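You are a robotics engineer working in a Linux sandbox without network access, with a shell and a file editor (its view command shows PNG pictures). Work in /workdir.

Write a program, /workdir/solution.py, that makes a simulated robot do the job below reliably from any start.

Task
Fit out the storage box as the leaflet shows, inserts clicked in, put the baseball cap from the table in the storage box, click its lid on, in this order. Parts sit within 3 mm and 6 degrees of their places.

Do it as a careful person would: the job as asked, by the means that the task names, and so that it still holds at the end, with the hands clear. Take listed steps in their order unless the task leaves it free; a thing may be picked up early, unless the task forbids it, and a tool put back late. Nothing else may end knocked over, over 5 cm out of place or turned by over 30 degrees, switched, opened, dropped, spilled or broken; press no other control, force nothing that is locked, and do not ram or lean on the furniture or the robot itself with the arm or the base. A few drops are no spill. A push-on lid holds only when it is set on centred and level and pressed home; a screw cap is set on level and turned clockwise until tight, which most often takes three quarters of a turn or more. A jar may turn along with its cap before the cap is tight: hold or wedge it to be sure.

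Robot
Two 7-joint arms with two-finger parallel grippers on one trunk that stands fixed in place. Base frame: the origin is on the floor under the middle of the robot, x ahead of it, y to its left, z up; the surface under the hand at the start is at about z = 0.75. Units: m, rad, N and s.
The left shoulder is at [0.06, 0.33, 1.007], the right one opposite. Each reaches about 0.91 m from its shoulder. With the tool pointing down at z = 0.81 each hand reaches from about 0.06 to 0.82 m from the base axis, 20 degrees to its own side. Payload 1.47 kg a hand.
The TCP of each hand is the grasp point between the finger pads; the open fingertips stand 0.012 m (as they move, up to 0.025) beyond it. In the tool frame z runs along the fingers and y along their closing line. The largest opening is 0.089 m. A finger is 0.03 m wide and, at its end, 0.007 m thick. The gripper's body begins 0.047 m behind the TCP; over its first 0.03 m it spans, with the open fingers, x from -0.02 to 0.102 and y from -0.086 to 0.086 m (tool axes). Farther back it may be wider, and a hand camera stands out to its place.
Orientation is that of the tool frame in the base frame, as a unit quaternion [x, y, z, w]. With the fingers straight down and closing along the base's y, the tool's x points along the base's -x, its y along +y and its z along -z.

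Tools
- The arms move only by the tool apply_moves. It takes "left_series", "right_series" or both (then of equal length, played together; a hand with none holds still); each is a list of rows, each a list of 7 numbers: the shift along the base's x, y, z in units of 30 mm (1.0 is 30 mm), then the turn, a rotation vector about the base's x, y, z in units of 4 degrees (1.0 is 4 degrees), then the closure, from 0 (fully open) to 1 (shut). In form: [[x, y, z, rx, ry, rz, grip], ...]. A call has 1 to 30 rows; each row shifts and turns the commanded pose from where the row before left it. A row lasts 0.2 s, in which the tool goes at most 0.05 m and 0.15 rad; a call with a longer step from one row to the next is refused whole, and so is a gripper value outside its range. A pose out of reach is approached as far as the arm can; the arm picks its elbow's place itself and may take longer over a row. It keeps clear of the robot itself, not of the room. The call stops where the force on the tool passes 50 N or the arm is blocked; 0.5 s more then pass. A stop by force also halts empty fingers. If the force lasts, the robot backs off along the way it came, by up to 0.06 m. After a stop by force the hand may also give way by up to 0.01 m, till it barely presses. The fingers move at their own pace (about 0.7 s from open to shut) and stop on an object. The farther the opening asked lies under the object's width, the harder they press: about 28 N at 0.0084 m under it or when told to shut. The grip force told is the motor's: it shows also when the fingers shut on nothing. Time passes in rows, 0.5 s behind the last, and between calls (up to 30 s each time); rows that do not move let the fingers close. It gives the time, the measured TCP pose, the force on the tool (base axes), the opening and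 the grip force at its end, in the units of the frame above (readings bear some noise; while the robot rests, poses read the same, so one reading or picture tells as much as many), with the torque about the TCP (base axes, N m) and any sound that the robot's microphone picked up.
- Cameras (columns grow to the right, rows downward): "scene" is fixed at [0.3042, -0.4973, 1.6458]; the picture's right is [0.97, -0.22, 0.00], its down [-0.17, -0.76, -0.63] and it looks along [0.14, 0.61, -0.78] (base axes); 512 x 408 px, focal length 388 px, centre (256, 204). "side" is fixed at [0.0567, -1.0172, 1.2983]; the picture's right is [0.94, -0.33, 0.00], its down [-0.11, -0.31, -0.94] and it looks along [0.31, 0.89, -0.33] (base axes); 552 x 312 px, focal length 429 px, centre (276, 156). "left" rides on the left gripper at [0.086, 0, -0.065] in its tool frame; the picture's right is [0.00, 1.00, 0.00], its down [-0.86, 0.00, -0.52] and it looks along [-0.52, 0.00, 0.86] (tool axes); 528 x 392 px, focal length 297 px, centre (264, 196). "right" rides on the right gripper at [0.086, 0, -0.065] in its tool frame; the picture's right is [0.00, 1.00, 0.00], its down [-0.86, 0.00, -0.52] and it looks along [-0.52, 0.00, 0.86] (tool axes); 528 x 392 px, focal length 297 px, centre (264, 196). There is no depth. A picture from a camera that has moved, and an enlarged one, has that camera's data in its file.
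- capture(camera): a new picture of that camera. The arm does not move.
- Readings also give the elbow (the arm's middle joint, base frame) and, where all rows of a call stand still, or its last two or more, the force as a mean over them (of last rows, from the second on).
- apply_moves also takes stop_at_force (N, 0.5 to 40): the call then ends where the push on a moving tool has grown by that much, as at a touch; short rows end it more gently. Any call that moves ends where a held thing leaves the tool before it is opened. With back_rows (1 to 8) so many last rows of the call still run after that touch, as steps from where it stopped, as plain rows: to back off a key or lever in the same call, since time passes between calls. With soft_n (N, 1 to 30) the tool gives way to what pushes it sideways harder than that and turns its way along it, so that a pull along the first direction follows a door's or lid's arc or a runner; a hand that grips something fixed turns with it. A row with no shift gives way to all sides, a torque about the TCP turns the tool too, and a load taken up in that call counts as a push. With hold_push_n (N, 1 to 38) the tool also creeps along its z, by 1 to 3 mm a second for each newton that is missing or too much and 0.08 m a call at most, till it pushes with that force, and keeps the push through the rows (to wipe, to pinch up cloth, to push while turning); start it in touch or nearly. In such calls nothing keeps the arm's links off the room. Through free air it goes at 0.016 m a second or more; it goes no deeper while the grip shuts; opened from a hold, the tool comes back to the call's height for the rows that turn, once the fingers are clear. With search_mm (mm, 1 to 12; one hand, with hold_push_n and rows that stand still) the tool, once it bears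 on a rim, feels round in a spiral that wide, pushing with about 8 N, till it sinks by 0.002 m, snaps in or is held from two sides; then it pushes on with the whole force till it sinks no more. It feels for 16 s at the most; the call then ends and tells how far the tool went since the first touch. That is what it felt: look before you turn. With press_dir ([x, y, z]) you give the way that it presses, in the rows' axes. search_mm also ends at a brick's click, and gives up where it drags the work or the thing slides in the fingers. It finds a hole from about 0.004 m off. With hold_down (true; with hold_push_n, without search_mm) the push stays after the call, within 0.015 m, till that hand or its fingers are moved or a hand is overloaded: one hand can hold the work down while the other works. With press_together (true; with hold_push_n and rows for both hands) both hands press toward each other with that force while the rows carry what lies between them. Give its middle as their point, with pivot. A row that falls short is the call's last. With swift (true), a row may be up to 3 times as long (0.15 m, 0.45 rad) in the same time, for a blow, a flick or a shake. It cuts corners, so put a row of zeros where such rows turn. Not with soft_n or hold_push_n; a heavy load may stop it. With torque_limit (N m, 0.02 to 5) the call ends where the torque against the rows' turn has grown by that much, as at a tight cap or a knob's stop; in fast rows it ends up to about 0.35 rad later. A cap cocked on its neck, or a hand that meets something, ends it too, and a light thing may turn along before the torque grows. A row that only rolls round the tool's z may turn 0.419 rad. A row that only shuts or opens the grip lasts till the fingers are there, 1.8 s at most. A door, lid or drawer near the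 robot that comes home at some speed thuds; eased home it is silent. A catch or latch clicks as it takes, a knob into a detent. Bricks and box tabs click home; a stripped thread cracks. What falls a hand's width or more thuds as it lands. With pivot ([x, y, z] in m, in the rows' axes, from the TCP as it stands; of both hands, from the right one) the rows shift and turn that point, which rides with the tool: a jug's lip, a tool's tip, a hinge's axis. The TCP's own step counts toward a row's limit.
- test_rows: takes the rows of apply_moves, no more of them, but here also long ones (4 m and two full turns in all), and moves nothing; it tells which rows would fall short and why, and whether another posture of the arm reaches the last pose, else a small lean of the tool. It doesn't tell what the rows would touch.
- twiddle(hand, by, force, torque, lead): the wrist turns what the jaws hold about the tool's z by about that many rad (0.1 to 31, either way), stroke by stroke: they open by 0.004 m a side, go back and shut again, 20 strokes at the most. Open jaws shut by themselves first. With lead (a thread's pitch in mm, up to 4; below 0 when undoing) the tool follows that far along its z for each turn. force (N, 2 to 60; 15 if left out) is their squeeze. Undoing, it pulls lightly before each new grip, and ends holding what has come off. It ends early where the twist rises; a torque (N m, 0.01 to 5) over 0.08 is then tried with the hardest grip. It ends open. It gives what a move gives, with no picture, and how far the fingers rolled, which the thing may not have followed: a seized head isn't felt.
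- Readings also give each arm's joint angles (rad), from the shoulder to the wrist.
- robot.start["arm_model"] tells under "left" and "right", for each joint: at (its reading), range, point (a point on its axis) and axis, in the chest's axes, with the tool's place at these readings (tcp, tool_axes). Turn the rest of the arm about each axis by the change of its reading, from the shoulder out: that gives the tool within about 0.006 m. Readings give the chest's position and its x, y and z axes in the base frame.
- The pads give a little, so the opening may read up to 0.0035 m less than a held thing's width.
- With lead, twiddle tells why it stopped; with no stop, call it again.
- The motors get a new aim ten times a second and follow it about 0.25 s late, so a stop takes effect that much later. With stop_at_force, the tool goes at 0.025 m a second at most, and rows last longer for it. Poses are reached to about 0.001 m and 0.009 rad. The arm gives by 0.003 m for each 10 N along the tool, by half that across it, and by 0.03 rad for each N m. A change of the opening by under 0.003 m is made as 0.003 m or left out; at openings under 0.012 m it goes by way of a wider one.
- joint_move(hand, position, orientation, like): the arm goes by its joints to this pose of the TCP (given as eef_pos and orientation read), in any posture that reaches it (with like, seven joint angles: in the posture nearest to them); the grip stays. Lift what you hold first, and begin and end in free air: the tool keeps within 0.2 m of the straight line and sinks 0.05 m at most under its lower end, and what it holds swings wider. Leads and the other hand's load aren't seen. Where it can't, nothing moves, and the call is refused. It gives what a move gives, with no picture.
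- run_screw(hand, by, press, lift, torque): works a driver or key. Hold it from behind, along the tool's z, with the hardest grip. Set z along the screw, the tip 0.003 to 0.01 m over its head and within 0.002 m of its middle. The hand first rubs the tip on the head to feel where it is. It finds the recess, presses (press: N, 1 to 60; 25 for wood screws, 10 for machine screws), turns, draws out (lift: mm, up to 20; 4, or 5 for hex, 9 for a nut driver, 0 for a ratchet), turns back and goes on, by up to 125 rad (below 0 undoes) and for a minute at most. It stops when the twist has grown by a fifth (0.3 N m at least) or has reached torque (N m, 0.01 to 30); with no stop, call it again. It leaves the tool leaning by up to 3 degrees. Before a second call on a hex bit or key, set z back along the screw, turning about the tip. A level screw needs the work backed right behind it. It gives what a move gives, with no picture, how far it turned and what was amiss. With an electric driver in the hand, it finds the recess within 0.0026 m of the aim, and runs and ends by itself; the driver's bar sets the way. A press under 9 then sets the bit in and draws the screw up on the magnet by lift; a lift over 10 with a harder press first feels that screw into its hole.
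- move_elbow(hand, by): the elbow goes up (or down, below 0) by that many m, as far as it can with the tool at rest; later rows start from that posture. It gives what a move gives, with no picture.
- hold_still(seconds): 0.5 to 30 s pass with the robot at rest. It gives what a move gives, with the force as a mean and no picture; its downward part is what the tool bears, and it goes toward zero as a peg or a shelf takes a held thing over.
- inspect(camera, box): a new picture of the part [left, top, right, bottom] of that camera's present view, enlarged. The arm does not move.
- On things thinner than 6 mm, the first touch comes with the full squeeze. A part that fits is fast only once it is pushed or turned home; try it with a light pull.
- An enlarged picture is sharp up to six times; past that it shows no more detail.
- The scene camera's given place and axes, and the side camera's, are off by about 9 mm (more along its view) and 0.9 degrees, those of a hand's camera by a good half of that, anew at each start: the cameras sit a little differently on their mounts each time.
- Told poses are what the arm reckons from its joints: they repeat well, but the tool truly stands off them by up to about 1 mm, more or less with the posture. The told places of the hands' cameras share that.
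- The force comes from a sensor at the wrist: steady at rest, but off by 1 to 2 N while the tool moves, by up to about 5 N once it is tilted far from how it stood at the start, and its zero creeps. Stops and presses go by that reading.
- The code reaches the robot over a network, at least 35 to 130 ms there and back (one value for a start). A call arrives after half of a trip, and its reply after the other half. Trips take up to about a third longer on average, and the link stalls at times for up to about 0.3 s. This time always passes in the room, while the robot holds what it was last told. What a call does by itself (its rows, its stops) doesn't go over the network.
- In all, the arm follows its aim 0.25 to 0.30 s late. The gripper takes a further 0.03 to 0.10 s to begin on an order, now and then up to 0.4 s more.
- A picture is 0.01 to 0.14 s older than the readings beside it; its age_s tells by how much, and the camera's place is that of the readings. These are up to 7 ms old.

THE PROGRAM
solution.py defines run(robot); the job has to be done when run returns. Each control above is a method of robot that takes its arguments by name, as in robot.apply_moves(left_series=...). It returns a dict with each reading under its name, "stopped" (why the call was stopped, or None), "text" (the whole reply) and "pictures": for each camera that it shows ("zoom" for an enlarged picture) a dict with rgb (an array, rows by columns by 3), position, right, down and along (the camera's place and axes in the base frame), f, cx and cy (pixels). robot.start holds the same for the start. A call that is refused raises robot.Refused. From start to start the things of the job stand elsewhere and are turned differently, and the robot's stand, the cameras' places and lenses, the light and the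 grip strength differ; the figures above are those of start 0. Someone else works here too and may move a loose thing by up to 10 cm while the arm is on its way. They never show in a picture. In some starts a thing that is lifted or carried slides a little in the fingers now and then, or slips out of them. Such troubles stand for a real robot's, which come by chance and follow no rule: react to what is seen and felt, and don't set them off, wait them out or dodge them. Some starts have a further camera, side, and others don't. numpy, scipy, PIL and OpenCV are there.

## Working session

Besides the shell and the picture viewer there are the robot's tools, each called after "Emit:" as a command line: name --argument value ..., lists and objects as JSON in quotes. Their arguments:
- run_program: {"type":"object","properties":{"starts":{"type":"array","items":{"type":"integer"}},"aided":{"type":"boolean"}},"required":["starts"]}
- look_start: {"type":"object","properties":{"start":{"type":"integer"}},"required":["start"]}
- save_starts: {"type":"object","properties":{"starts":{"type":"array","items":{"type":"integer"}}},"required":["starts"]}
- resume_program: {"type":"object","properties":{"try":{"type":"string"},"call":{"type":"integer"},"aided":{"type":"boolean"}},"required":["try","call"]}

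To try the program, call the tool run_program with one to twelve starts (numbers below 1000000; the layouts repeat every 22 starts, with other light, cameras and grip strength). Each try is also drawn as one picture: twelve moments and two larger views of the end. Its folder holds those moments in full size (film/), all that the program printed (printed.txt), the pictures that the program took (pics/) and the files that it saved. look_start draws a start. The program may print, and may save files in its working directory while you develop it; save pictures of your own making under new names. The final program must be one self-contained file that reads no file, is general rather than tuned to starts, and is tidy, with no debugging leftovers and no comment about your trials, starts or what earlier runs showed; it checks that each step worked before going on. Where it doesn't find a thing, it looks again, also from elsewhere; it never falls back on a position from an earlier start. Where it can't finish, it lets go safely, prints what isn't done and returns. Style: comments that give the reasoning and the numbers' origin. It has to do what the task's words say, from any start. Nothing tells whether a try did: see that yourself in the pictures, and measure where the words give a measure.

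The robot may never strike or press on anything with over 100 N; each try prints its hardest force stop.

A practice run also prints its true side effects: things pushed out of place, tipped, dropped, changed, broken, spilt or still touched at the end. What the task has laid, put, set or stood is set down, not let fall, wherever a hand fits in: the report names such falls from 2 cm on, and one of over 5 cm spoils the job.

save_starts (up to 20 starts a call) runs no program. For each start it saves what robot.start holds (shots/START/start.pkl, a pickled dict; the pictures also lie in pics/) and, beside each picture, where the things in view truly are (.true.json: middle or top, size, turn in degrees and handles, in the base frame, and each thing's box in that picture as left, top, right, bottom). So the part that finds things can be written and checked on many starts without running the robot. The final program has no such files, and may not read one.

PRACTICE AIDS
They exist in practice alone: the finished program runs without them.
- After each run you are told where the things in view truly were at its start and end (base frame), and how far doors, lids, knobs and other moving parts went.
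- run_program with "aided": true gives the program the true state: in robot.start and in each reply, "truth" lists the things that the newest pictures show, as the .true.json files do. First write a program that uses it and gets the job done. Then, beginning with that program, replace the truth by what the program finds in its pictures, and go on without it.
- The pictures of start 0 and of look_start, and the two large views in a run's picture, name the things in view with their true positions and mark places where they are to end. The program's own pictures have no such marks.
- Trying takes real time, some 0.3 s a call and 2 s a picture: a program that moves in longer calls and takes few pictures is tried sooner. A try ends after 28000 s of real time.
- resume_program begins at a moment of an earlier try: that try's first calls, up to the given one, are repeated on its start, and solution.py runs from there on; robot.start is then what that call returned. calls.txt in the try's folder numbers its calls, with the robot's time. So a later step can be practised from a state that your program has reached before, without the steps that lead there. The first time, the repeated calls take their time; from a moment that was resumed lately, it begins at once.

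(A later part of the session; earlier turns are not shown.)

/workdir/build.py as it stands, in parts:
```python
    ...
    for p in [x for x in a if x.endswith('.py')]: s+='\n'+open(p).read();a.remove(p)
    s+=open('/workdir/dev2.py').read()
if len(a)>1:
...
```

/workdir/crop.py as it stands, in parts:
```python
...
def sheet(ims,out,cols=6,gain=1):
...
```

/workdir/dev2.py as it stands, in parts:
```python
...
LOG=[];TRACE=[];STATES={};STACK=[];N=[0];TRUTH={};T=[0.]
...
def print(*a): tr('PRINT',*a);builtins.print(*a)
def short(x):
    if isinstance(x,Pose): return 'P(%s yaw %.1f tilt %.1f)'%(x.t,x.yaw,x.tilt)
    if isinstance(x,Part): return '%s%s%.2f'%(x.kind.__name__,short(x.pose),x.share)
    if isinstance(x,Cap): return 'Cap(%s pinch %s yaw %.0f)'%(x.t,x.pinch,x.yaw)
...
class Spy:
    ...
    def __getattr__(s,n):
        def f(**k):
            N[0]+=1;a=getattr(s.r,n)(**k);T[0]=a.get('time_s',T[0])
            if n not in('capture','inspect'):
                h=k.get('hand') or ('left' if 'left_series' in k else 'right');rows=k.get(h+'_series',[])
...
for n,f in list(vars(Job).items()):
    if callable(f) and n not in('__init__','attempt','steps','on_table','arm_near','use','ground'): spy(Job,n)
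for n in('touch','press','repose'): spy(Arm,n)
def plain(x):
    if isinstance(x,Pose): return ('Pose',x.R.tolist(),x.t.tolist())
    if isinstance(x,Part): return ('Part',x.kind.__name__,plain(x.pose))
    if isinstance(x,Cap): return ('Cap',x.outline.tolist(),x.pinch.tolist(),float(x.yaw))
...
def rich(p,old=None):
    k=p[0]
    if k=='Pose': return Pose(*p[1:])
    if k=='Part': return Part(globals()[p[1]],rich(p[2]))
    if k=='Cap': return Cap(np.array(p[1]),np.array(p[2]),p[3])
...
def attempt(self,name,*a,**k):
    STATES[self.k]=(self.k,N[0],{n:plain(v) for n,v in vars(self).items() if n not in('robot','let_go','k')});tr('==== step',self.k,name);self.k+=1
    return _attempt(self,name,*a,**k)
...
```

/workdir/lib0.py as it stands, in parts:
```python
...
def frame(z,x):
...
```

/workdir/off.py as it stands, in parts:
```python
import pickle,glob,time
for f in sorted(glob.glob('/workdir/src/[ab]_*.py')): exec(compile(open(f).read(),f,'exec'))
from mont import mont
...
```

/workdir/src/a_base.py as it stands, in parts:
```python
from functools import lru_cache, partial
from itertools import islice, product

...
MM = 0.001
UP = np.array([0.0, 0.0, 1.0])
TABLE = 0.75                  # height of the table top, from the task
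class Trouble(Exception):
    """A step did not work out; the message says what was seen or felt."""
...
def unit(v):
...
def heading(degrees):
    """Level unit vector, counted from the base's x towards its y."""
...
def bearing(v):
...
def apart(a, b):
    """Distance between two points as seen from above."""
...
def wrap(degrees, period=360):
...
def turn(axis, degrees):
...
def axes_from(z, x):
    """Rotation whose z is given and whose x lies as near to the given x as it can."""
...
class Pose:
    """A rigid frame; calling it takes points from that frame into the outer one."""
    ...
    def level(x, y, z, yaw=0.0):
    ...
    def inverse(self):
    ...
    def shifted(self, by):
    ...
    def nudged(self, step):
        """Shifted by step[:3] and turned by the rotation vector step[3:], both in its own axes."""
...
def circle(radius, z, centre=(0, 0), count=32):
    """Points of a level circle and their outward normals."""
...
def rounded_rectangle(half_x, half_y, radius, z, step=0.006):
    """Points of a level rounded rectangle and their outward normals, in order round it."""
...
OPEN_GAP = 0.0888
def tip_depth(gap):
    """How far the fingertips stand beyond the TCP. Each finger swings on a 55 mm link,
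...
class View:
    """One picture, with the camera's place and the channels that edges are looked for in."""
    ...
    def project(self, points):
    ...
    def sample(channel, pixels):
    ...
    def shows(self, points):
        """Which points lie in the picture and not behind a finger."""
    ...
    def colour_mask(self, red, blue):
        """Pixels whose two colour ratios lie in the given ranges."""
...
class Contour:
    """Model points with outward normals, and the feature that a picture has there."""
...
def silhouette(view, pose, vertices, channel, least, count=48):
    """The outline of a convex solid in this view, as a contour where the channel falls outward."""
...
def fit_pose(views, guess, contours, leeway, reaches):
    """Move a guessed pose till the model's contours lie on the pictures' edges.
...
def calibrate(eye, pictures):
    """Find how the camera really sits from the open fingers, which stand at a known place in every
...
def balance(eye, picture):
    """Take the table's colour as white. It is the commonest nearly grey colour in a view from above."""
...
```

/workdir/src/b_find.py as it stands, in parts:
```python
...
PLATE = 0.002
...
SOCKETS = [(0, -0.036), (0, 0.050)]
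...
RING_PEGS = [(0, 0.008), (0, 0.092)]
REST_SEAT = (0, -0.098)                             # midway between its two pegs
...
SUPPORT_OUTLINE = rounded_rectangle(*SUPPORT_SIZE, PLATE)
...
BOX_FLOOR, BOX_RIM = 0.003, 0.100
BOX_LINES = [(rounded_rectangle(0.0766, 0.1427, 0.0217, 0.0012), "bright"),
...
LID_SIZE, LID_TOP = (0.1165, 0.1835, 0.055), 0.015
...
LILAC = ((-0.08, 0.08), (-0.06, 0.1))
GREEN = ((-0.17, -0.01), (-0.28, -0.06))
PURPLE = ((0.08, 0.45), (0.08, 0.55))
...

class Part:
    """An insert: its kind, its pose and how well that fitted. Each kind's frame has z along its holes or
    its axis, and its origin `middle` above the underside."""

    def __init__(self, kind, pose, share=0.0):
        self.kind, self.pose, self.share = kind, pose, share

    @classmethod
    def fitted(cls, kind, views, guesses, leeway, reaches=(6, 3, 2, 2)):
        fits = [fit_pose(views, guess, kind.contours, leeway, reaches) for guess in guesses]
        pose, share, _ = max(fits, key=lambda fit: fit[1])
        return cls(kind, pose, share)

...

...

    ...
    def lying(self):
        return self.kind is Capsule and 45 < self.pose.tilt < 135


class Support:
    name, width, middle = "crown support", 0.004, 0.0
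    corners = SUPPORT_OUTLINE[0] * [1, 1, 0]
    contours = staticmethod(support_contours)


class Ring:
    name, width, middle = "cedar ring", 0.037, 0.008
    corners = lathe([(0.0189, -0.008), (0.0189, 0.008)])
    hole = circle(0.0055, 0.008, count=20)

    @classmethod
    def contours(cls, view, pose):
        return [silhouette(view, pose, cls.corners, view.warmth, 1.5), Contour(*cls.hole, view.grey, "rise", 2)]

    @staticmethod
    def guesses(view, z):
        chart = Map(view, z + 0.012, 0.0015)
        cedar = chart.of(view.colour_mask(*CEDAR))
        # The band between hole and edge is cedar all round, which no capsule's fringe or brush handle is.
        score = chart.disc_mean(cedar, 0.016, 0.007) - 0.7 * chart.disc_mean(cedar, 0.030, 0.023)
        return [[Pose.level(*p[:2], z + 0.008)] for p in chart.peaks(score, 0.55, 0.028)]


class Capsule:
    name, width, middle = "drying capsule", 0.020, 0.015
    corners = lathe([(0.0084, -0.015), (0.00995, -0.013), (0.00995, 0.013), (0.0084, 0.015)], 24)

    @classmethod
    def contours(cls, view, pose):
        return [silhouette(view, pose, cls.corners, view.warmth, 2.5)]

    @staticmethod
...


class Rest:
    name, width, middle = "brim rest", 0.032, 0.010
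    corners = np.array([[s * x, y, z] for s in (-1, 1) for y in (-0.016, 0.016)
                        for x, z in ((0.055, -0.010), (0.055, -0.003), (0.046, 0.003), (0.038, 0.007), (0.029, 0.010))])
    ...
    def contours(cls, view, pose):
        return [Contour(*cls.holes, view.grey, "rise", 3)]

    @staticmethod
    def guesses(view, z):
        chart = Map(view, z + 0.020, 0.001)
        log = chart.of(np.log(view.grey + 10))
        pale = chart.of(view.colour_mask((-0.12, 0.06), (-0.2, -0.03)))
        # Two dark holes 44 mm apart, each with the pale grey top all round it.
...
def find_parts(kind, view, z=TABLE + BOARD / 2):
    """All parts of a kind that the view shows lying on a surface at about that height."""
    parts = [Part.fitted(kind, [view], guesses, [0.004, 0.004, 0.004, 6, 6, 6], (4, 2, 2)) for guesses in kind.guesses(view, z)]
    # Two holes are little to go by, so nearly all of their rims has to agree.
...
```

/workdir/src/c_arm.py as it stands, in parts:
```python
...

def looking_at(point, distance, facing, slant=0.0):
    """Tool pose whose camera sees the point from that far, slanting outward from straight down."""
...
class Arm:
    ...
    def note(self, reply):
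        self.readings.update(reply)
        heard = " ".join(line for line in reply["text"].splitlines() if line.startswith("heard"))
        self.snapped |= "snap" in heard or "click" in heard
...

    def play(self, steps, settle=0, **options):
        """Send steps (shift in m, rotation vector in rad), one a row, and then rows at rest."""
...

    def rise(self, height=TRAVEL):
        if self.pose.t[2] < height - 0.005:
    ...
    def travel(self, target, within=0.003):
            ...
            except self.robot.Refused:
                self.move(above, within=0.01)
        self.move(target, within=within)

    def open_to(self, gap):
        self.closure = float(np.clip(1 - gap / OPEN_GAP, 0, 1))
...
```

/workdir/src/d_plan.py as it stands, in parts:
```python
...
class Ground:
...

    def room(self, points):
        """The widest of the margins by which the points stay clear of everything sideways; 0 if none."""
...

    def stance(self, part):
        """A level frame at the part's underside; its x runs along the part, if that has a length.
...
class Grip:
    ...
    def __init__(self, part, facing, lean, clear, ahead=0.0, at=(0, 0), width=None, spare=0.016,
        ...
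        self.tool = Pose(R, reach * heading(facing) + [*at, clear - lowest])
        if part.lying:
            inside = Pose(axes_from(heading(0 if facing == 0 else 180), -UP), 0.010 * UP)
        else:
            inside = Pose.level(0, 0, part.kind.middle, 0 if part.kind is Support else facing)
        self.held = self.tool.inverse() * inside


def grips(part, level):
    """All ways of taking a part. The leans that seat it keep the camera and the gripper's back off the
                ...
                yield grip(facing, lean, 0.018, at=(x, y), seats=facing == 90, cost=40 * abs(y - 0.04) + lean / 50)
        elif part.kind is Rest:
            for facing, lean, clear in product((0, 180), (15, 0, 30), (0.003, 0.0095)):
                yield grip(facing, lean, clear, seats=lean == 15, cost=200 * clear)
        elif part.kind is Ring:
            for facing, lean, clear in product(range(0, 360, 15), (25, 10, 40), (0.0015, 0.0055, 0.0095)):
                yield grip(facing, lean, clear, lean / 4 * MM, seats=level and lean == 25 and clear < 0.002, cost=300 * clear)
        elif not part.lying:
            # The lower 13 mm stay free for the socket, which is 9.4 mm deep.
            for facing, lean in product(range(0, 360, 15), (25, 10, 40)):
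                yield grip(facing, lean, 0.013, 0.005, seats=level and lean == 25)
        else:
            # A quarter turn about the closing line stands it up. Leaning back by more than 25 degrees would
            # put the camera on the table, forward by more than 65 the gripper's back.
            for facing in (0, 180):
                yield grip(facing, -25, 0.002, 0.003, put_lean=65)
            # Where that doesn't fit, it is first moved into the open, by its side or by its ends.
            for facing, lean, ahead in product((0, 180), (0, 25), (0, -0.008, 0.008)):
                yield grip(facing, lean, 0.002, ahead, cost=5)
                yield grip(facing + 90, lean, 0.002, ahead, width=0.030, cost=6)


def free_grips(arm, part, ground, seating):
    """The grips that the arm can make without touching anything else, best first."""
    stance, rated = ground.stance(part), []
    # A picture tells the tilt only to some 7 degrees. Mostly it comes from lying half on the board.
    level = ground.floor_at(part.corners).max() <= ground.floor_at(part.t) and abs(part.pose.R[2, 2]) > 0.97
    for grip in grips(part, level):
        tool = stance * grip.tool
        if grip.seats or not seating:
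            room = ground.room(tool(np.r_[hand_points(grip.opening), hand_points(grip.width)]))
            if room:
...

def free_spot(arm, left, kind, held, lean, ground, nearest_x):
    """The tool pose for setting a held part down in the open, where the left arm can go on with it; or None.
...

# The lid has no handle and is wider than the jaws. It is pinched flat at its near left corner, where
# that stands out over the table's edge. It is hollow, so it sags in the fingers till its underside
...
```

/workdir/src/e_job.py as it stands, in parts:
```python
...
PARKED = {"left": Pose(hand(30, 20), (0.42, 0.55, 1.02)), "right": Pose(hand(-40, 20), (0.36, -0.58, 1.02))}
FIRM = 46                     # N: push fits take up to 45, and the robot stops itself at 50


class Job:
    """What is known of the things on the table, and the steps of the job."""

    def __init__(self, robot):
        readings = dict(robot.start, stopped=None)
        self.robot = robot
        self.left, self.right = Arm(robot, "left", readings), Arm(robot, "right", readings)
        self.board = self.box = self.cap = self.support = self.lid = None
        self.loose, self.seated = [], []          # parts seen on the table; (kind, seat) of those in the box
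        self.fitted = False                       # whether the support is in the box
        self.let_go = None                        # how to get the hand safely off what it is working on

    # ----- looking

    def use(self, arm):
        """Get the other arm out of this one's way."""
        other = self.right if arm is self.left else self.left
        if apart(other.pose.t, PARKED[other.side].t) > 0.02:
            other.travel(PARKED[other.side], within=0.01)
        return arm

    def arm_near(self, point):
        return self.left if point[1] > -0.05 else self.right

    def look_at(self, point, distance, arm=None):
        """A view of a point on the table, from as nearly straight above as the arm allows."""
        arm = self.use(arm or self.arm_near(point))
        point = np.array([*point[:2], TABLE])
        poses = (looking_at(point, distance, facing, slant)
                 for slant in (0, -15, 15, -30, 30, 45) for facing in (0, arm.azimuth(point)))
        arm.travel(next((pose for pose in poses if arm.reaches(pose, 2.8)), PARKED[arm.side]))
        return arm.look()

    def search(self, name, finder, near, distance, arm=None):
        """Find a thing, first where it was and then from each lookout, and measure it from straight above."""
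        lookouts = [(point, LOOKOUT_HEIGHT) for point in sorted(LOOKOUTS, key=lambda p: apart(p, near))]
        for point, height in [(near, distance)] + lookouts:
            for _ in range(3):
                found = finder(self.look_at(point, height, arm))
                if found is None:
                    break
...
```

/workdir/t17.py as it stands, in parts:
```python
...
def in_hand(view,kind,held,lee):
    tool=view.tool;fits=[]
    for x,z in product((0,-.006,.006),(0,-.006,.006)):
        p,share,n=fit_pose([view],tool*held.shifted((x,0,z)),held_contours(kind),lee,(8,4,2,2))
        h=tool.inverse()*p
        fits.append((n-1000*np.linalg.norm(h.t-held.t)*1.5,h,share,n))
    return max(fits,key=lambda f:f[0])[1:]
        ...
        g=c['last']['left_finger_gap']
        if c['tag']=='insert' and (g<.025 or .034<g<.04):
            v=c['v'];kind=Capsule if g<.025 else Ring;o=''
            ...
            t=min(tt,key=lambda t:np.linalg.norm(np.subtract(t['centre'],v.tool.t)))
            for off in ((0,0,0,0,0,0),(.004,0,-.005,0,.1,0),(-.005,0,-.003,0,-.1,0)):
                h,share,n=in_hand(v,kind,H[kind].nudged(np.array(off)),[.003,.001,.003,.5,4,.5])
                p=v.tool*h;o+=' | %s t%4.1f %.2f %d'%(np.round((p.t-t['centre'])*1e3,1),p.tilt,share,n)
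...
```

```bash
cd /workdir; sed -i "s/\[ab\]_\*.py/[a-e]_*.py/" off.py; python3 t17.py
```

```text
2 22 Rin z0.89 t0  | [-0.3  2.7  0.5] t 0.5 0.74 58 | [-0.3  2.7  0.5] t 0.4 0.74 58 | [-0.3  2.7  0.5] t 0.5 0.74 58
2 23 Rin z0.81 t8  | [0.7 2.4 0.5] t 7.1 0.68 53 | [0.7 2.4 0.5] t 7.2 0.68 53 | [0.7 2.4 0.5] t 7.1 0.68 53
2 28 Rin z0.89 t0  | [ 0.5  2.7 -0.2] t 0.9 0.64 46 | [ 0.5  2.7 -0.3] t 0.8 0.64 46 | [ 0.5  2.7 -0.3] t 0.9 0.64 46
2 33 Rin z0.89 t0  | [-0.3  2.7  1. ] t 0.9 0.68 49 | [-0.4  2.7  0.9] t 0.8 0.68 49 | [-0.4  2.7  0.9] t 0.9 0.68 49
2 38 Rin z0.89 t0  | [ 0.5  3.  -0.2] t 1.2 0.71 52 | [ 0.5  3.  -0.2] t 1.2 0.71 52 | [ 0.5  3.  -0.2] t 1.2 0.71 52
2 39 Rin z0.81 t1  | [0.2 2.9 0.7] t 1.6 0.74 53 | [0.2 2.9 0.6] t 1.6 0.74 53 | [0.2 2.9 0.6] t 1.6 0.74 53
2 46 Cap z0.91 t180  | [-3.9  2.4 -8.3] t 7.8 0.95 38 | [-3.9  2.4 -8.3] t 7.7 0.95 38 | [-3.9  2.4 -8.3] t 7.8 0.95 38
2 47 Cap z0.82 t180  | [-3.6  2.4 -9. ] t 7.6 0.88 35 | [-1.1  2.3 -3.2] t 1.7 0.68 27 | [-3.6  2.4 -9.1] t 7.7 0.88 35
2 52 Cap z0.91 t1  | [-3.2  2.5 -9.1] t 8.1 0.93 38 | [-3.2  2.5 -9.2] t 8.0 0.93 38 | [-3.2  2.5 -9.2] t 8.1 0.93 38
2 53 Cap z0.82 t1  | [ -3.5   3.4 -10. ] t 8.5 0.62 25 | [ -3.5   3.4 -10. ] t 8.4 0.62 25 | [ -3.5   3.4 -10. ] t 8.5 0.62 25
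2 57 Cap z0.91 t0  | [-3.   3.  -9.2] t 8.9 0.93 38 | [-3.1  3.  -9.3] t 8.8 0.90 37 | [-3.   3.  -9.2] t 8.9 0.93 38
2 58 Cap z0.82 t1  | [ -3.4   2.6 -10.2] t 8.8 0.62 26 | [ 2.2  2.4 -5.2] t13.8 0.35 15 | [ -3.4   2.6 -10.2] t 8.8 0.62 26
2 62 Cap z0.91 t0  | [2.9 2.9 5.1] t 4.6 0.83 30 | [ 0.5  3.  -0.7] t 0.8 0.82 32 | [-3.1  3.1 -9.1] t 8.4 0.93 38
2 63 Cap z0.82 t1  | [-3.5  3.4 -9.2] t 8.6 0.63 26 | [ 1.7  3.  -3.2] t11.3 0.36 16 | [-3.6  3.4 -9.3] t 8.7 0.63 26
5 24 Rin z0.89 t0  | [-0.3 -0.2 -0. ] t 0.5 0.77 57 | [-0.3 -0.2 -0.1] t 0.4 0.77 57 | [-0.3 -0.2 -0.1] t 0.5 0.77 57
5 25 Rin z0.81 t0  | [-0.5  0.1  0.4] t 0.7 0.80 59 | [-0.5  0.2  0.2] t 0.6 0.80 59 | [-0.5  0.2  0.3] t 0.7 0.80 59
5 28 Rin z0.89 t1  | [0.4 0.2 0.3] t 0.9 0.68 50 | [0.4 0.2 0.3] t 0.8 0.68 50 | [0.4 0.2 0.3] t 0.9 0.68 50
5 29 Rin z0.81 t2  | [-0.2  0.2 -0.4] t 0.8 0.78 57 | [-0.2  0.2 -0.5] t 0.8 0.77 56 | [-0.2  0.2 -0.4] t 0.8 0.78 57
5 35 Cap z0.91 t180  | [-3.8  0.6 -9.2] t 7.1 0.95 38 | [-3.9  0.6 -9.3] t 7.1 0.95 38 | [-3.8  0.6 -9.2] t 7.2 0.95 38
5 36 Cap z0.82 t180  | [2.8 0.3 4.7] t 4.6 0.84 31 | [ -3.5   0.5 -10.6] t 7.3 0.88 35 | [-3.1  0.6 -9.9] t 7.7 0.90 37
5 41 Cap z0.91 t180  | [ 1.6 -0.2  2.3] t 3.3 0.81 30 | [ -3.9   0.2 -10.8] t 7.7 0.93 39 | [ -3.8   0.2 -10.7] t 7.8 0.93 39
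5 42 Cap z0.82 t179  | [ 0.3  0.2 -4.6] t 9.7 0.42 18 | [ 0.4  0.2 -4.3] t 9.9 0.39 17 | [ -4.7   0.6 -11.1] t 8.0 0.66 27
5 46 Cap z0.90 t180  | [-0.2 -0.3 -0.7] t 0.7 0.82 31 | [-1.2 -0.1 -3. ] t 1.0 0.84 32 | [ -4.4   0.2 -10.6] t 7.8 0.90 38
5 47 Cap z0.82 t179  | [ 1.3  0.3 -1.1] t11.2 0.45 19 | [ -4.7   0.6 -10. ] t 7.7 0.63 26 | [ -4.8   0.7 -10.4] t 7.9 0.63 26
5 51 Cap z0.90 t180  | [-0.5 -0.3 -2. ] t 0.4 0.89 33 | [-0.7 -0.2 -2.3] t 0.4 0.92 34 | [-0.6 -0.3 -2.2] t 0.6 0.97 35
5 52 Cap z0.82 t179  | [ 2.3  0.3 -0.7] t 9.2 0.44 17 | [ -3.9   0.4 -11.7] t 8.0 0.67 26 | [ -3.8   0.5 -11.7] t 8.1 0.67 26
1 20 Rin z0.89 t0  | [-0.4 -0.9  0.5] t 0.6 0.77 55 | [-0.4 -0.9  0.5] t 0.5 0.77 55 | [-0.4 -0.9  0.5] t 0.6 0.77 55
1 21 Rin z0.81 t1  | [-0.3 -0.7  0.1] t 0.6 0.81 58 | [-0.3 -0.7  0. ] t 0.7 0.80 57 | [-0.3 -0.7  0.1] t 0.6 0.80 57
1 24 Rin z0.89 t0  | [ 0.3 -0.2  0.9] t 0.6 0.78 58 | [ 0.2 -0.2  0.9] t 0.5 0.78 58 | [ 0.2 -0.2  0.9] t 0.6 0.78 58
1 25 Rin z0.81 t1  | [ 0.  -1.1  1. ] t 0.3 0.82 61 | [ 0.  -1.1  1. ] t 0.3 0.82 61 | [ 0.  -1.1  1. ] t 0.2 0.82 61
1 34 Cap z0.91 t179  | [ 0.6 -0.2  0.5] t 0.3 0.95 35 | [ 0.6 -0.2  0.3] t 0.3 0.95 35 | [-3.2 -0.6 -8.6] t 8.1 0.95 37
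1 35 Cap z0.82 t180  | [ 0.3 -0.1  0.2] t 1.1 0.84 31 | [-3.9 -0.7 -9.3] t 7.4 0.90 35 | [-3.8 -0.7 -9.3] t 7.5 0.90 35
9 20 Rin z0.89 t0  | [-0.6  0.2 -0.3] t 0.5 0.77 58 | [-0.6  0.2 -0.4] t 0.4 0.77 58 | [-0.6  0.2 -0.4] t 0.5 0.77 58
9 21 Rin z0.81 t1  | [-0.4 -0.3  0.5] t 1.1 0.80 60 | [-0.4 -0.3  0.5] t 1.1 0.80 60 | [-0.4 -0.3  0.5] t 1.2 0.79 59
```

```bash
cd /workdir; python3 - <<'E'
s=open('t17.py').read()
s=s.replace("product((0,-.006,.006),(0,-.006,.006))","product((0,-.005,.005),(0,))").replace("n-1000*np.linalg.norm(h.t-held.t)*1.5","share")
s=s.replace("(g<.025 or .034<g<.04)","g<.025").replace("[.003,.001,.003,.5,4,.5]","[.003,.001,0,0,3,0]").replace("((0,0,0,0,0,0),(.004,0,-.005,0,.1,0),(-.005,0,-.003,0,-.1,0))","((0,0,0,0,0,0),(.004,0,0,0,.1,0),(-.005,0,0,0,-.1,0),(0,0,.004,0,0,0))")
s+="sheet(ims,'v/inhand.png',6)\n"
open('t17.py','w').write(s)
E
python3 t17.py
```

```text
2 46 Cap z0.91 t180  | [-0.2  2.2  0.5] t 0.7 0.76 29 | [-1.1  2.2 -1.8] t 1.2 0.77 30 | [-0.7  2.2  2.7] t 5.4 0.50 18 | [2.3 2.1 6.6] t 5.5 0.81 30
2 47 Cap z0.82 t180  | [0.3 2.3 0.3] t 1.2 0.68 26 | [0.4 2.3 0.5] t 1.4 0.68 26 | [-0.2  2.4  2.5] t 5.2 0.38 14 | [2.9 2.3 6.4] t 6.0 0.76 28
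2 52 Cap z0.91 t1  | [1.7 2.3 2.1] t 2.7 0.78 29 | [-0.2  2.3 -2.2] t 0.8 0.72 28 | [0.3 2.2 2.2] t 5.4 0.49 18 | [3.4 2.3 6.1] t 6.0 0.75 27
2 53 Cap z0.82 t1  | [ 0.5  3.3 -0.2] t 0.8 0.42 16 | [-0.4  3.2 -2.4] t 1.1 0.44 17 | [-0.1  3.4  2. ] t 6.0 0.38 14 | [3.  3.2 6. ] t 5.5 0.51 19
2 57 Cap z0.91 t0  | [1.2 2.7 0.9] t 1.1 0.76 28 | [ 0.3  2.8 -1.3] t 0.7 0.74 29 | [0.6 2.6 3.1] t 5.9 0.54 20 | [3.8 2.7 7. ] t 5.9 0.81 30
2 58 Cap z0.82 t1  | [1.8 2.4 2.5] t 2.8 0.45 17 | [ 0.1  2.5 -1.8] t 0.7 0.46 18 | [0.2 2.5 2.5] t 6.1 0.38 14 | [3.4 2.3 6.5] t 5.7 0.49 18
2 62 Cap z0.91 t0  | [1.2 2.9 1.1] t 1.3 0.78 29 | [ 0.3  3.  -1. ] t 0.3 0.82 32 | [0.6 2.8 3.4] t 5.6 0.50 18 | [3.8 2.8 7.3] t 6.2 0.89 33
2 63 Cap z0.82 t1  | [0.7 3.3 1.1] t 1.0 0.42 16 | [-0.2  3.3 -1.1] t 0.7 0.44 17 | [0.  3.5 3.3] t 6.1 0.38 14 | [3.1 3.2 7.3] t 5.6 0.51 19
5 35 Cap z0.91 t180  | [0.  0.3 0.3] t 1.1 0.79 31 | [-0.9  0.4 -2. ] t 0.4 0.87 33 | [-0.4  0.4  2.6] t 4.8 0.47 18 | [2.5 0.2 6.4] t 5.6 0.89 32
5 36 Cap z0.82 t180  | [0.9 0.3 0.1] t 1.4 0.72 28 | [-0.   0.4 -2.2] t 0.2 0.76 29 | [0.5 0.6 2.4] t 5.2 0.43 16 | [3.3 0.2 6.2] t 5.6 0.82 31
5 41 Cap z0.91 t180  | [ 0.5 -0.1 -0.4] t 1.6 0.82 31 | [-0.4 -0.  -2.6] t 0.2 0.82 31 | [-0.  -0.3  1.9] t 5.2 0.42 16 | [ 3.  -0.2  5.8] t 5.8 0.89 34
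5 42 Cap z0.82 t179  | [-0.2  0.3  0. ] t 1.2 0.50 19 | [-1.1  0.4 -2.2] t 0.5 0.50 19 | [-0.8  0.4  2.3] t 5.4 0.43 16 | [2.2 0.1 6.2] t 5.7 0.47 18
5 46 Cap z0.90 t180  | [-0.1 -0.3 -0.4] t 1.0 0.82 31 | [-1.1 -0.1 -2.6] t 0.7 0.84 32 | [ 0.9 -0.4  1.9] t 2.5 0.81 30 | [ 2.4 -0.5  5.7] t 5.5 0.91 32
5 47 Cap z0.82 t179  | [-0.5  0.5  0. ] t 0.9 0.45 17 | [1.7 0.3 0.2] t11.8 0.47 19 | [-1.   0.7  2.2] t 5.6 0.43 16 | [2.  0.3 6.2] t 5.6 0.50 19
5 51 Cap z0.90 t180  | [ 1.3 -0.4  2.3] t 3.1 0.81 29 | [-0.6 -0.2 -2. ] t 0.2 0.92 33 | [-0.2 -0.5  2.4] t 5.4 0.51 18 | [ 2.9 -0.5  6.3] t 5.6 0.88 30
5 52 Cap z0.82 t179  | [ 0.8  0.2 -0.2] t 1.5 0.47 17 | [-0.1  0.1 -2.4] t 0.5 0.47 17 | [0.2 0.6 2. ] t 5.9 0.43 16 | [3.2 0.  5.9] t 5.6 0.54 19
1 34 Cap z0.91 t179  | [ 0.8 -0.2  0.9] t 0.6 0.92 34 | [ 0.9 -0.2  1.1] t 0.8 0.89 34 | [-1.2 -0.1  1.3] t11.8 0.47 17 | [3.4 0.2 7. ] t 5.3 0.83 30
1 35 Cap z0.82 t180  | [ 0.7 -0.1  1.1] t 1.8 0.84 31 | [-0.3 -0.1 -1.1] t 0.5 0.84 32 | [0.2 0.1 3.4] t 4.8 0.42 15 | [3.3 0.3 7.3] t 6.3 0.86 31
```

```bash
cd /workdir; cp -r src src_v1; python3 - <<'E'
import re
def sub(f,a,b):
    s=open(f).read();assert s.count(a)==1,(f,a[:60],s.count(a));open(f,'w').write(s.replace(a,b))
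# ---- finders
f='src/b_find.py'
sub(f,'''    """An insert: its kind, its pose and how well that fitted. Each kind's frame has z along its holes or
    its axis, and its origin `middle` above the underside."""

    def __init__(self, kind, pose, share=0.0):
        self.kind, self.pose, self.share = kind, pose, share

    @classmethod
    def fitted(cls, kind, views, guesses, leeway, reaches=(6, 3, 2, 2)):
        fits = [fit_pose(views, guess, kind.contours, leeway, reaches) for guess in guesses]
''','''    """An insert: its kind, its pose and how well that fitted. Each kind's frame has z along its holes or
    its axis, and its origin `middle` above the underside. Capsules and rings look the same both ways up;
    `sure` tells that z is known to point to the end that has to be on top."""

    def __init__(self, kind, pose, share=0.0, sure=False):
        self.kind, self.pose, self.share, self.sure = kind, pose, share, sure

    @classmethod
    def fitted(cls, kind, view, guesses, leeway, reaches, contours=None):
        fits = [fit_pose([view], guess, contours or kind.contours, leeway, reaches) for guess in guesses]
''')
sub(f,'''        return self.kind is Capsule and 45 < self.pose.tilt < 135

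''','''        return self.kind is Capsule and 45 < self.pose.tilt < 135

    @property
    def upside_down(self):
        return self.sure and self.pose.tilt > 135

    def follow(self, earlier):
        """Take over which end is which from an earlier sight of the same part."""
        agreement = self.pose.R[:, 2] @ earlier.pose.R[:, 2]
        self.sure = earlier.sure and abs(agreement) > 0.5
        if agreement < -0.5:
            self.pose = self.pose * OVER

    def shows_in(self, view):
        """Whether the view has the part's colour over most of where the part should be."""
        pixels = view.project(self.pose(0.7 * self.kind.corners))
        return view.sample(view.colour_mask(*self.kind.colour), pixels).sum() > 0.5 * view.sample(view.free, pixels).sum()

''')
sub(f,'''class Part:
''','''OVER = Pose(turn([1, 0, 0], 180))


class Part:
''')
sub(f,'''class Support:
    name, width, middle = "crown support", 0.004, 0.0
    corners = SUPPORT_OUTLINE[0] * [1, 1, 0]
    contours = staticmethod(support_contours)
''','''# Each kind tells its width between the jaws, its outlines, and how it can slide when held: the pads fix all
# but the two shifts and the turn in their own plane.

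class Support:
    name, width, middle, colour = "crown support", 0.004, 0.0, BLUE
    corners = SUPPORT_OUTLINE[0] * [1, 1, 0]
    slide = (0.001, 0.005, 0.004, 5, 0.7, 0.7)
    contours = held_contours = staticmethod(support_contours)
''')
sub(f,'''    name, width, middle = "cedar ring", 0.037, 0.008
    corners = lathe([(0.0189, -0.008), (0.0189, 0.008)])
    hole = circle(0.0055, 0.008, count=20)
''','''    name, width, middle, colour = "cedar ring", 0.037, 0.008, CEDAR
    corners = lathe([(0.0189, -0.008), (0.0189, 0.008)])
    slide = (0.003, 0.001, 0.003, 0.5, 4, 0)
    hole, rim = circle(0.0055, 0.008, count=20), circle(0.0189, 0.008, count=40)
''')
sub(f,'''Contour(*cls.hole, view.grey, "rise", 2)]

''','''Contour(*cls.hole, view.grey, "rise", 2)]

    @classmethod
    def held_contours(cls, view, pose):
        # The top lies in the gripper's shadow, darker than its side and than anything behind it.
        return cls.contours(view, pose) + [Contour(*cls.rim, np.log(view.grey + 10), "rise", 0.02)]

''')
sub(f,'''    name, width, middle = "drying capsule", 0.020, 0.015
    corners = lathe([(0.0084, -0.015), (0.00995, -0.013), (0.00995, 0.013), (0.0084, 0.015)], 24)

    @classmethod
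    def contours(cls, view, pose):
        return [silhouette(view, pose, cls.corners, view.warmth, 2.5)]
''','''    name, width, middle, colour = "drying capsule", 0.020, 0.015, ORANGE
    corners = lathe([(0.0084, -0.015), (0.00995, -0.013), (0.00995, 0.013), (0.0084, 0.015)], 24)
    # The fingers hide its sides, so depth and tilt can't be told apart. What counts is where its foot is.
    slide = (0.004, 0.0005, 0, 0, 0, 0)

    @classmethod
    def contours(cls, view, pose):
        return [silhouette(view, pose, cls.corners, view.warmth, 2.5)]

    @classmethod
    def held_contours(cls, view, pose):
        whole = silhouette(view, pose, cls.corners, view.warmth, 1.5, 96)
        foot = whole.points[:, 2] < -0.012
        return [Contour(whole.points[foot], whole.normals[foot], view.warmth, "fall", 1.5, whole.tangents[foot])]
''')
sub(f,'''    name, width, middle = "brim rest", 0.032, 0.010
''','''    name, width, middle, colour = "brim rest", 0.032, 0.010, PALE
    slide = (0.003, 0.001, 0.003, 0.5, 4, 0.5)
''')
sub(f,'''        return [Contour(*cls.holes, view.grey, "rise", 3)]
''','''        return [Contour(*cls.holes, view.grey, "rise", 3)]

    held_contours = contours
''')
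sub(f,'view.colour_mask((-0.12, 0.06), (-0.2, -0.03))','view.colour_mask(*PALE)')
sub(f,'''GREEN = (''','''PALE = ((-0.12, 0.06), (-0.2, -0.03))
GREEN = (''')
sub(f,'Part.fitted(kind, [view], guesses,','Part.fitted(kind, view, guesses,')

# ---- arm
f='src/c_arm.py'
s=open(f).read()
a=s.index('    def play(self');b=s.index('    def rise(self')
s=s[:a]+'''    def rows(self, steps):
        """Steps (shift in m, rotation vector in rad) as the robot takes them, 30 to a call."""
        rows = [[*(np.array(step[:3]) / 0.03), *(np.degrees(step[3:]) / 4), self.closure] for step in steps]
        return [{f"{self.side}_series": rows[first:first + 30]} for first in range(0, len(rows), 30)]

    def play(self, steps, settle=0, **options):
        """Make steps, one a row, and then rest for `settle` rows."""
        for call in self.rows(list(steps) + [np.zeros(6)] * settle):
            self.note(self.robot.apply_moves(**call, **options))
            if self.stopped:
                return

    def shift(self, by, pace=0.01, settle=0, **options):
        """Shift in a straight line, `pace` metres a row."""
        count = max(1, int(np.ceil(np.linalg.norm(by) / pace)))
        self.play([np.r_[np.divide(by, count), 0, 0, 0]] * count, settle, **options)

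    def error_to(self, target):
        return step_between(self.pose, target)

    def line_to(self, target, pace):
        """Poses along a straight line, both ends included. The hand turns about the vertical the way round
        that keeps its roll in range."""
        here = self.pose
        swing = 0.0
        if max(abs(here.R[2, 1]), abs(target.R[2, 1])) < 0.7:
            before, after = (self.roll(p) + self.azimuth(p((0, 0, -0.2))) for p in (here, target))
            swing = after - before
        rest = Rotation.from_matrix(turn(UP, -swing) @ target.R @ here.R.T).as_rotvec()
        count = int(max(1, np.ceil(np.linalg.norm(target.t - here.t) / pace),
                        np.ceil((np.radians(abs(swing)) + np.linalg.norm(rest)) / min(0.13, 5 * pace))))
        return [Pose(turn(UP, swing * s) @ Rotation.from_rotvec(rest * s).as_matrix() @ here.R, here.t + s * (target.t - here.t))
                for s in np.linspace(0, 1, count + 1)]

    def follow(self, poses, **options):
        self.play(map(step_between, poses, poses[1:]), settle=1, **options)

    def can_follow(self, poses):
        """Whether the arm, from the posture it is in, keeps to these poses."""
        poses = poses[:-1:-(-len(poses) // 30)] + poses[-1:]
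        reply = self.robot.test_rows(**self.rows(map(step_between, poses, poses[1:]))[0])
        print("TEST", reply["text"][:300])
        return "short" not in reply["text"]

    def move(self, target, pace=0.03, within=0.003, guard=None):
        """Go straight to a pose through free air, and correct what the readings show to be left over.
        With a guard (N), meeting something ends the move."""
        options = {"stop_at_force": guard} if guard else {}
        for _ in range(3):
            self.follow(self.line_to(target, pace), **options)
            left = np.linalg.norm(self.error_to(target) * [1, 1, 1, 0.1, 0.1, 0.1])
            if left < within or self.stopped and (guard or left > 0.02):
                break
        if left > max(2 * within, 0.004):
            raise Trouble(f"the {self.side} hand stopped {left / MM:.0f} mm short ({self.stopped or 'out of reach'})")

'''+s[b:]
s=s.replace('''def looking_at(''','''def step_between(a, b):
    return np.r_[b.t - a.t, Rotation.from_matrix(b.R @ a.R.T).as_rotvec()]


def looking_at(''')
s=s.replace('''                self.move(above, within=0.01)
        self.move(target, within=within)
''','''                self.move(above, within=0.01)
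        # Down among the things it goes slowly enough for the robot's own force stop to act in time.
        self.move(target, 0.012 if target.t[2] < min(TRAVEL, self.pose.t[2]) - 0.02 else 0.03, within)
''')
s=s.replace('''        self.readings.update(reply)
''','''        self.readings.update(reply)
''')
open(f,'w').write(s)

# ---- plan
f='src/d_plan.py'
s=open(f).read()
a=s.index('    def room(self');b=s.index('    def stance(self')
s=s[:a]+'''    def depth(self, points, margin):
        """How far the points would have to rise to clear everything within a margin sideways."""
        if margin not in self.widened:
            size = 2 * round(margin / self.CELL) + 1
            self.widened[margin] = cv2.dilate(self.top, cv2.getStructuringElement(cv2.MORPH_ELLIPSE, (size, size)))
        return (self.widened[margin][tuple(self.cells(points).T[::-1])] - points[:, 2]).max()

    def room(self, points):
        """The widest of the margins by which the points stay clear of everything sideways; 0 if none."""
        return max(takewhile(lambda margin: self.depth(points, margin) < -0.0005, self.MARGINS), default=0.0)

    def over(self, poses, points):
        """A path through the poses' places, raised till the tool's points pass 2 cm over and beside everything.
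        It stays as low as that allows, so that what slips out has no great way to fall."""
        heights = np.array([pose.t[2] + self.depth(pose(points), 0.020) + 0.020 for pose in poses])
        heights[[0, -1]] = np.maximum(heights[[0, -1]], [poses[0].t[2], poses[-1].t[2]])
        # The arm cuts corners, so it climbs a step early, and by 25 mm a step at most.
        steps = np.abs(np.subtract.outer(*[np.arange(len(poses))] * 2))
        heights = (heights - 0.025 * np.maximum(steps - 1, 0)).max(axis=1)
        climb = np.arange(poses[0].t[2], heights[0] - 1e-4, 0.02)
        return [Pose(pose.R, (*pose.t[:2], z)) for pose, z in zip(poses[:1] * len(climb) + poses, np.r_[climb, heights])]

'''+s[b:]
s=s.replace('''        if part.lying:
            inside = Pose(axes_from(heading(0 if facing == 0 else 180), -UP), 0.010 * UP)
        else:
            inside = Pose.level(0, 0, part.kind.middle, 0 if part.kind is Support else facing)
        self.held = self.tool.inverse() * inside
''','''        if part.lying:
            inside = Pose(axes_from(heading(0), -UP), 0.010 * UP)
        else:
            inside = Pose.level(0, 0, part.kind.middle, 0 if part.kind is Support else facing)
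        self.held = self.tool.inverse() * (inside * OVER if part.upside_down else inside)
''')
a=s.index('        elif part.kind is Rest:');b=s.index('def free_grips')
s=s[:a]+'''        elif part.kind is Rest:
            for facing, lean, clear in product((0, 180), (15,) + LEANS, (0.003, 0.0095)):
                yield grip(facing, lean, clear, seats=lean == 15, cost=200 * clear + abs(lean) / 40)
            for facing, lean, x in product((0, 180), LEANS, (-0.025, 0.025)):
                yield grip(facing, lean, 0.003, at=(x, 0), cost=5)
        elif part.kind is Ring:
            for facing, lean, clear in product(range(0, 360, 15), LEANS, (0.0015, 0.0055, 0.0095)):
                yield grip(facing, lean, clear, lean / 4 * MM, seats=level and lean == 25 and clear < 0.002,
                           cost=300 * clear + abs(lean - 20) / 40)
        elif part.upside_down:
            # Set down tilted by 50 degrees or more it falls on its side, and which way its top then points is known.
            for facing, lean in product(range(0, 360, 15), (25, 35)):
                yield grip(facing, lean, 0.013, 0.005, put_lean=-25, cost=(35 - lean) / 20)
        elif not part.lying:
            # The lower 13 mm stay free for the socket, which is 9.4 mm deep.
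            for facing, lean in product(range(0, 360, 15), LEANS):
                yield grip(facing, lean, 0.013, 0.005, seats=level and lean == 25, cost=abs(lean - 20) / 40)
        else:
            # A quarter turn about the closing line raises the end that the hand faces. Leaning back by more than
            # 25 degrees would put the camera on the table, forward by more than 65 the gripper's back.
            for facing in (0,) if part.sure else (0, 180):
                yield grip(facing, -25, 0.002, 0.003, put_lean=65)
            # Where that doesn't fit, it is first moved into the open, by its side or by its ends.
            for facing, lean, ahead, clear in product((0, 180), LEANS, (0, -0.008, 0.008), (0.002, 0.007)):
                yield grip(facing, lean, clear, ahead, cost=5 + 200 * clear + abs(lean) / 40)
                yield grip(facing + 90, lean, clear, ahead, width=0.030, cost=6 + 200 * clear + abs(lean) / 40)


'''+s[b:]
s=s.replace('''def grips(part, level):''','''LEANS = (-10, 0, 10, 25, 40, 55)


def grips(part, level):''')
a=s.index('def free_spot');b=s.index('# The lid has no handle')
s=s[:a]+'''def settled(kind, pose, floor, sure):
    """How a part that is let go in this pose comes to rest on a floor."""
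    axis = pose.R[:, 2]
    if Part(kind, pose).lying:
        return Part(kind, Pose(axes_from(axis * [1, 1, 0], UP), (*pose.t[:2], floor + 0.010)), sure=sure)
    return Part(kind, Pose.level(*pose.t[:2], floor + kind.middle, pose.yaw), sure=sure)


def free_spot(arm, arms, part, grip, ground, nearest_x):
    """Where to set a part down in the open, so that the next grip stands it up or takes it to the box: the
    tool's pose and the part as it will lie there, or None. The spots lie where both arms (left first) reach."""
    kind, rated = part.kind, []
    for x, y, roll in product(np.arange(nearest_x, 0.62, 0.03), np.arange(-0.21, 0.22, 0.03),
                              range(-150, 151, 15 if kind is Support else 50)):
        R = hand(arm.azimuth(np.array([x, y, 0])) + roll, grip.put_lean) @ grip.held.R
        corners = kind.corners @ R.T
        footprint = np.concatenate([share * corners for share in np.linspace(0, 1, 6)]) * [1, 1, 0] + [x, y, 0]
        floors = ground.floor_at(np.r_[footprint, corners + 0.012 * unit(corners) + [x, y, 0]])
        # Small parts need a level floor; the support may lie over the board's edge.
        if kind is not Support and np.ptp(floors) > 0.001 or (floors == np.float32(TABLE + BOX_FLOOR + PLATE)).any():
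            continue
        room = ground.room(footprint + (floors.max() + 0.002) * UP)
        if room > 0.005:
            pose = Pose(R, (x, y, floors.max() - corners[:, 2].min()))
            rated.append((0.04 / room + 8 * np.hypot(x - 0.47, y) + abs(roll) / 120, pose, floors.max()))
    for _, pose, floor in sorted(rated, key=lambda r: r[0])[:300]:
        tool, after = pose * grip.held.inverse(), settled(kind, pose, floor, part.sure)
        if ground.room(tool(hand_points(grip.opening))) > 0.002 and arm.reaches(tool):
            if any(any(free_grips(other, after, ground, True)) for other in arms[:1 + after.lying]):
                return tool, after
    return None


'''+s[b:]
s=s.replace('''def free_grips(arm, part, ground, seating):
    """The grips that the arm can make without touching anything else, best first."""''','''def free_grips(arm, part, ground, useful):
    """The grips that the arm can make without touching anything else, best first. If they are to be useful,
    only those that seat the part or turn it."""''')
s=s.replace("        if grip.seats or not seating:\n","        if grip.seats or grip.put_lean != grip.lean or not useful:\n")
open(f,'w').write(s)
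sub('src/a_base.py','islice, product','islice, product, takewhile')
E
python3 - <<'E'
s=open('/workdir/src/e_job.py').read()
a=s.index('class Job:')
head=s[:a]
body='''class Job:
    """What is known of the things on the table, and the steps of the job."""

    def __init__(self, robot):
        readings = dict(robot.start, stopped=None)
        self.robot = robot
        self.left, self.right = Arm(robot, "left", readings), Arm(robot, "right", readings)
        self.arm = self.left                      # the one at work
        self.board = self.box = self.cap = self.support = None
        self.loose, self.seated = [], []          # parts seen lying about; (kind, seat) of those that are home
        self.fitted = False                       # whether the support is in the box
        self.mishap = None                        # where the hand was when something last went wrong
        self.let_go = None                        # how to get the hand safely off what it is working on

    # ----- looking

    def use(self, arm):
        """Get the other arm out of this one's way."""
        other = self.right if arm is self.left else self.left
        if apart(other.pose.t, PARKED[other.side].t) > 0.02:
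            other.travel(PARKED[other.side], within=0.01)
        self.arm = arm
        return arm

    def arm_near(self, point):
        """Both arms see the middle of the table; there the one at work goes on."""
        return self.left if point[1] > 0.1 else self.right if point[1] < -0.25 else self.arm

    def look_at(self, point, distance, arm=None):
        """A view of a point on the table, from as nearly straight above as the arm allows."""
        arm = self.use(arm or self.arm_near(point))
        point = np.array([*point[:2], TABLE])
        poses = (looking_at(point, distance, facing, slant)
                 for slant in (0, -15, 15, -30, 30, 45) for facing in (0, arm.azimuth(point)))
        pose = next((pose for pose in poses if arm.reaches(pose, 2.8)), PARKED[arm.side])
        arm.travel(pose.shifted(max(0, TRAVEL - 0.06 - pose.t[2]) * UP))
        return arm.look()

    def search(self, name, finder, near, distance, arm=None):
        """Find a thing, first where it should be and then from each lookout, and measure it from straight above."""
        lookouts = [(point, LOOKOUT_HEIGHT) for point in sorted(LOOKOUTS, key=lambda p: apart(p, near))]
        for point, height in [(near, distance), (near, LOOKOUT_HEIGHT + 0.03)] + lookouts:
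            for _ in range(3):
                found = finder(self.look_at(point, height, arm))
                if found is None:
                    break
                if height == distance and apart(found.t, point) < 0.03:
                    return found
                point, height = found.t, distance
        raise Trouble(f"the {name} is nowhere to be seen")

    def likeliest(self, point):
        """Where to look first for a thing last seen at this point: under the hand, if it has just been lost."""
        mishap, self.mishap = self.mishap, None
        return point if mishap is None else mishap

    def on_table(self, points):
        """Which points are neither on the leaflet, whose drawings look like the parts, nor beyond the table's near edge."""
        x, y = np.moveaxis(points[..., :2], -1, 0)
        behind_box = (x > self.box.t[0] + 0.19) & (y > self.box.t[1] - 0.17) if self.box else (x > self.board.t[0] + 0.38)
        return (x > 0.15) & (y < 0.8) & ~behind_box

    def at_seat(self, kind, seat):
        # Round parts go in with the hand along the box; the rest's flat sides make it face across.
        return self.support * Pose.level(*seat, PLATE + kind.middle, 0 if kind is Rest else 90)

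    def note_parts(self, view):
        """Enter the loose parts that a view shows, and give them. Those that are gone from it are struck out."""
        seen = [part for kind in (Rest, Ring, Capsule) for part in find_parts(kind, view) if self.on_table(part.t)
                and not any(kind is part.kind and apart(part.t, self.at_seat(kind, seat).t) < 0.012 for kind, seat in self.seated)]
        for new, old in product(seen, self.loose):
            if old.sure and new.kind is old.kind and apart(old.t, new.t) < 0.025:
                new.follow(old)
        self.loose = seen + [old for old in self.loose if old.shows_in(view) or not view.shows(old.corners).all()
                             if all(new.kind is not old.kind or apart(old.t, new.t) > 0.02 for new in seen)]
        return seen

    def note_support(self, pose):
        self.support = Pose.level(*pose.t, pose.yaw)
        if self.fitted:
            # The box's own lines are too faint to better the 4 mm that the support can be off its middle.
            self.box = Pose.level(*pose.t[:2], TABLE, wrap(pose.yaw + 90, 180) - 90)

    def track_support(self, view):
        """Follow the support's small shifts; tells whether it was seen about where it was."""
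        pose, share, count = fit_pose([view], self.support, support_contours, [0.003, 0.003, 0.001, 0.2, 0.2, 1], (8, 4, 2, 2))
        if share < 0.55 or count < 40:
            return False
        self.note_support(pose)
        return True

    def locate_support(self, near):
        pose = self.search("crown support", find_support, near, 0.36, self.left)
        self.note_support(pose)
        return Part(Support, pose)

    def locate_box(self):
        if self.fitted:
            self.locate_support(self.support.t)
        else:
            self.box = self.search("box", lambda view: find_clear(view, BOX_LINES, TABLE), self.box.t, 0.38, self.left)

    def locate_cap(self, near):
        self.cap = self.search("cap", lambda view: find_cap(view, self.on_table), near, 0.36, self.left)

    def seek(self, kind):
        """A loose part of this kind, freshly measured."""
        if kind is Support:
            return self.locate_support(self.likeliest(self.support.t))
        known = [part for part in self.loose if part.kind is kind]
        near = self.likeliest(max(known, key=lambda part: (part.sure, part.t[1])).t if known else self.board.t)

        def finder(view):
            seen = [part for part in self.note_parts(view) if part.kind is kind]
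            return min(seen, key=lambda part: apart(part.t, near), default=None)

        return self.search(kind.name, finder, near, 0.25)

    def survey(self):
        """Calibrate both hand cameras and find everything but the lid."""
        views = []
        for arm, points in ((self.right, LOOKOUTS[:4]), (self.left, LOOKOUTS[4:])):
            self.use(arm)
            shots = []
            for point in points:
                arm.travel(looking_at(point, LOOKOUT_HEIGHT, 0))
                shots.append((arm.picture(), arm.pose.t))
                if len(shots) > 1 and calibrate(arm.eye, [picture for picture, _ in shots]):
                    break
            else:
                raise Trouble(f"the {arm.side} camera doesn't show its fingers clearly")
            balance(arm.eye, shots[-1][0])
            views += [View(picture, arm.eye, tcp) for picture, tcp in shots]
        self.board = find_board(views) or self.search("board", lambda view: find_board([view]), LOOKOUTS[1], LOOKOUT_HEIGHT)
        # The closer looks begin from what these views show, or else from beside the board.
        beside = Pose(None, self.board.t + [0.2, 0.3, 0])
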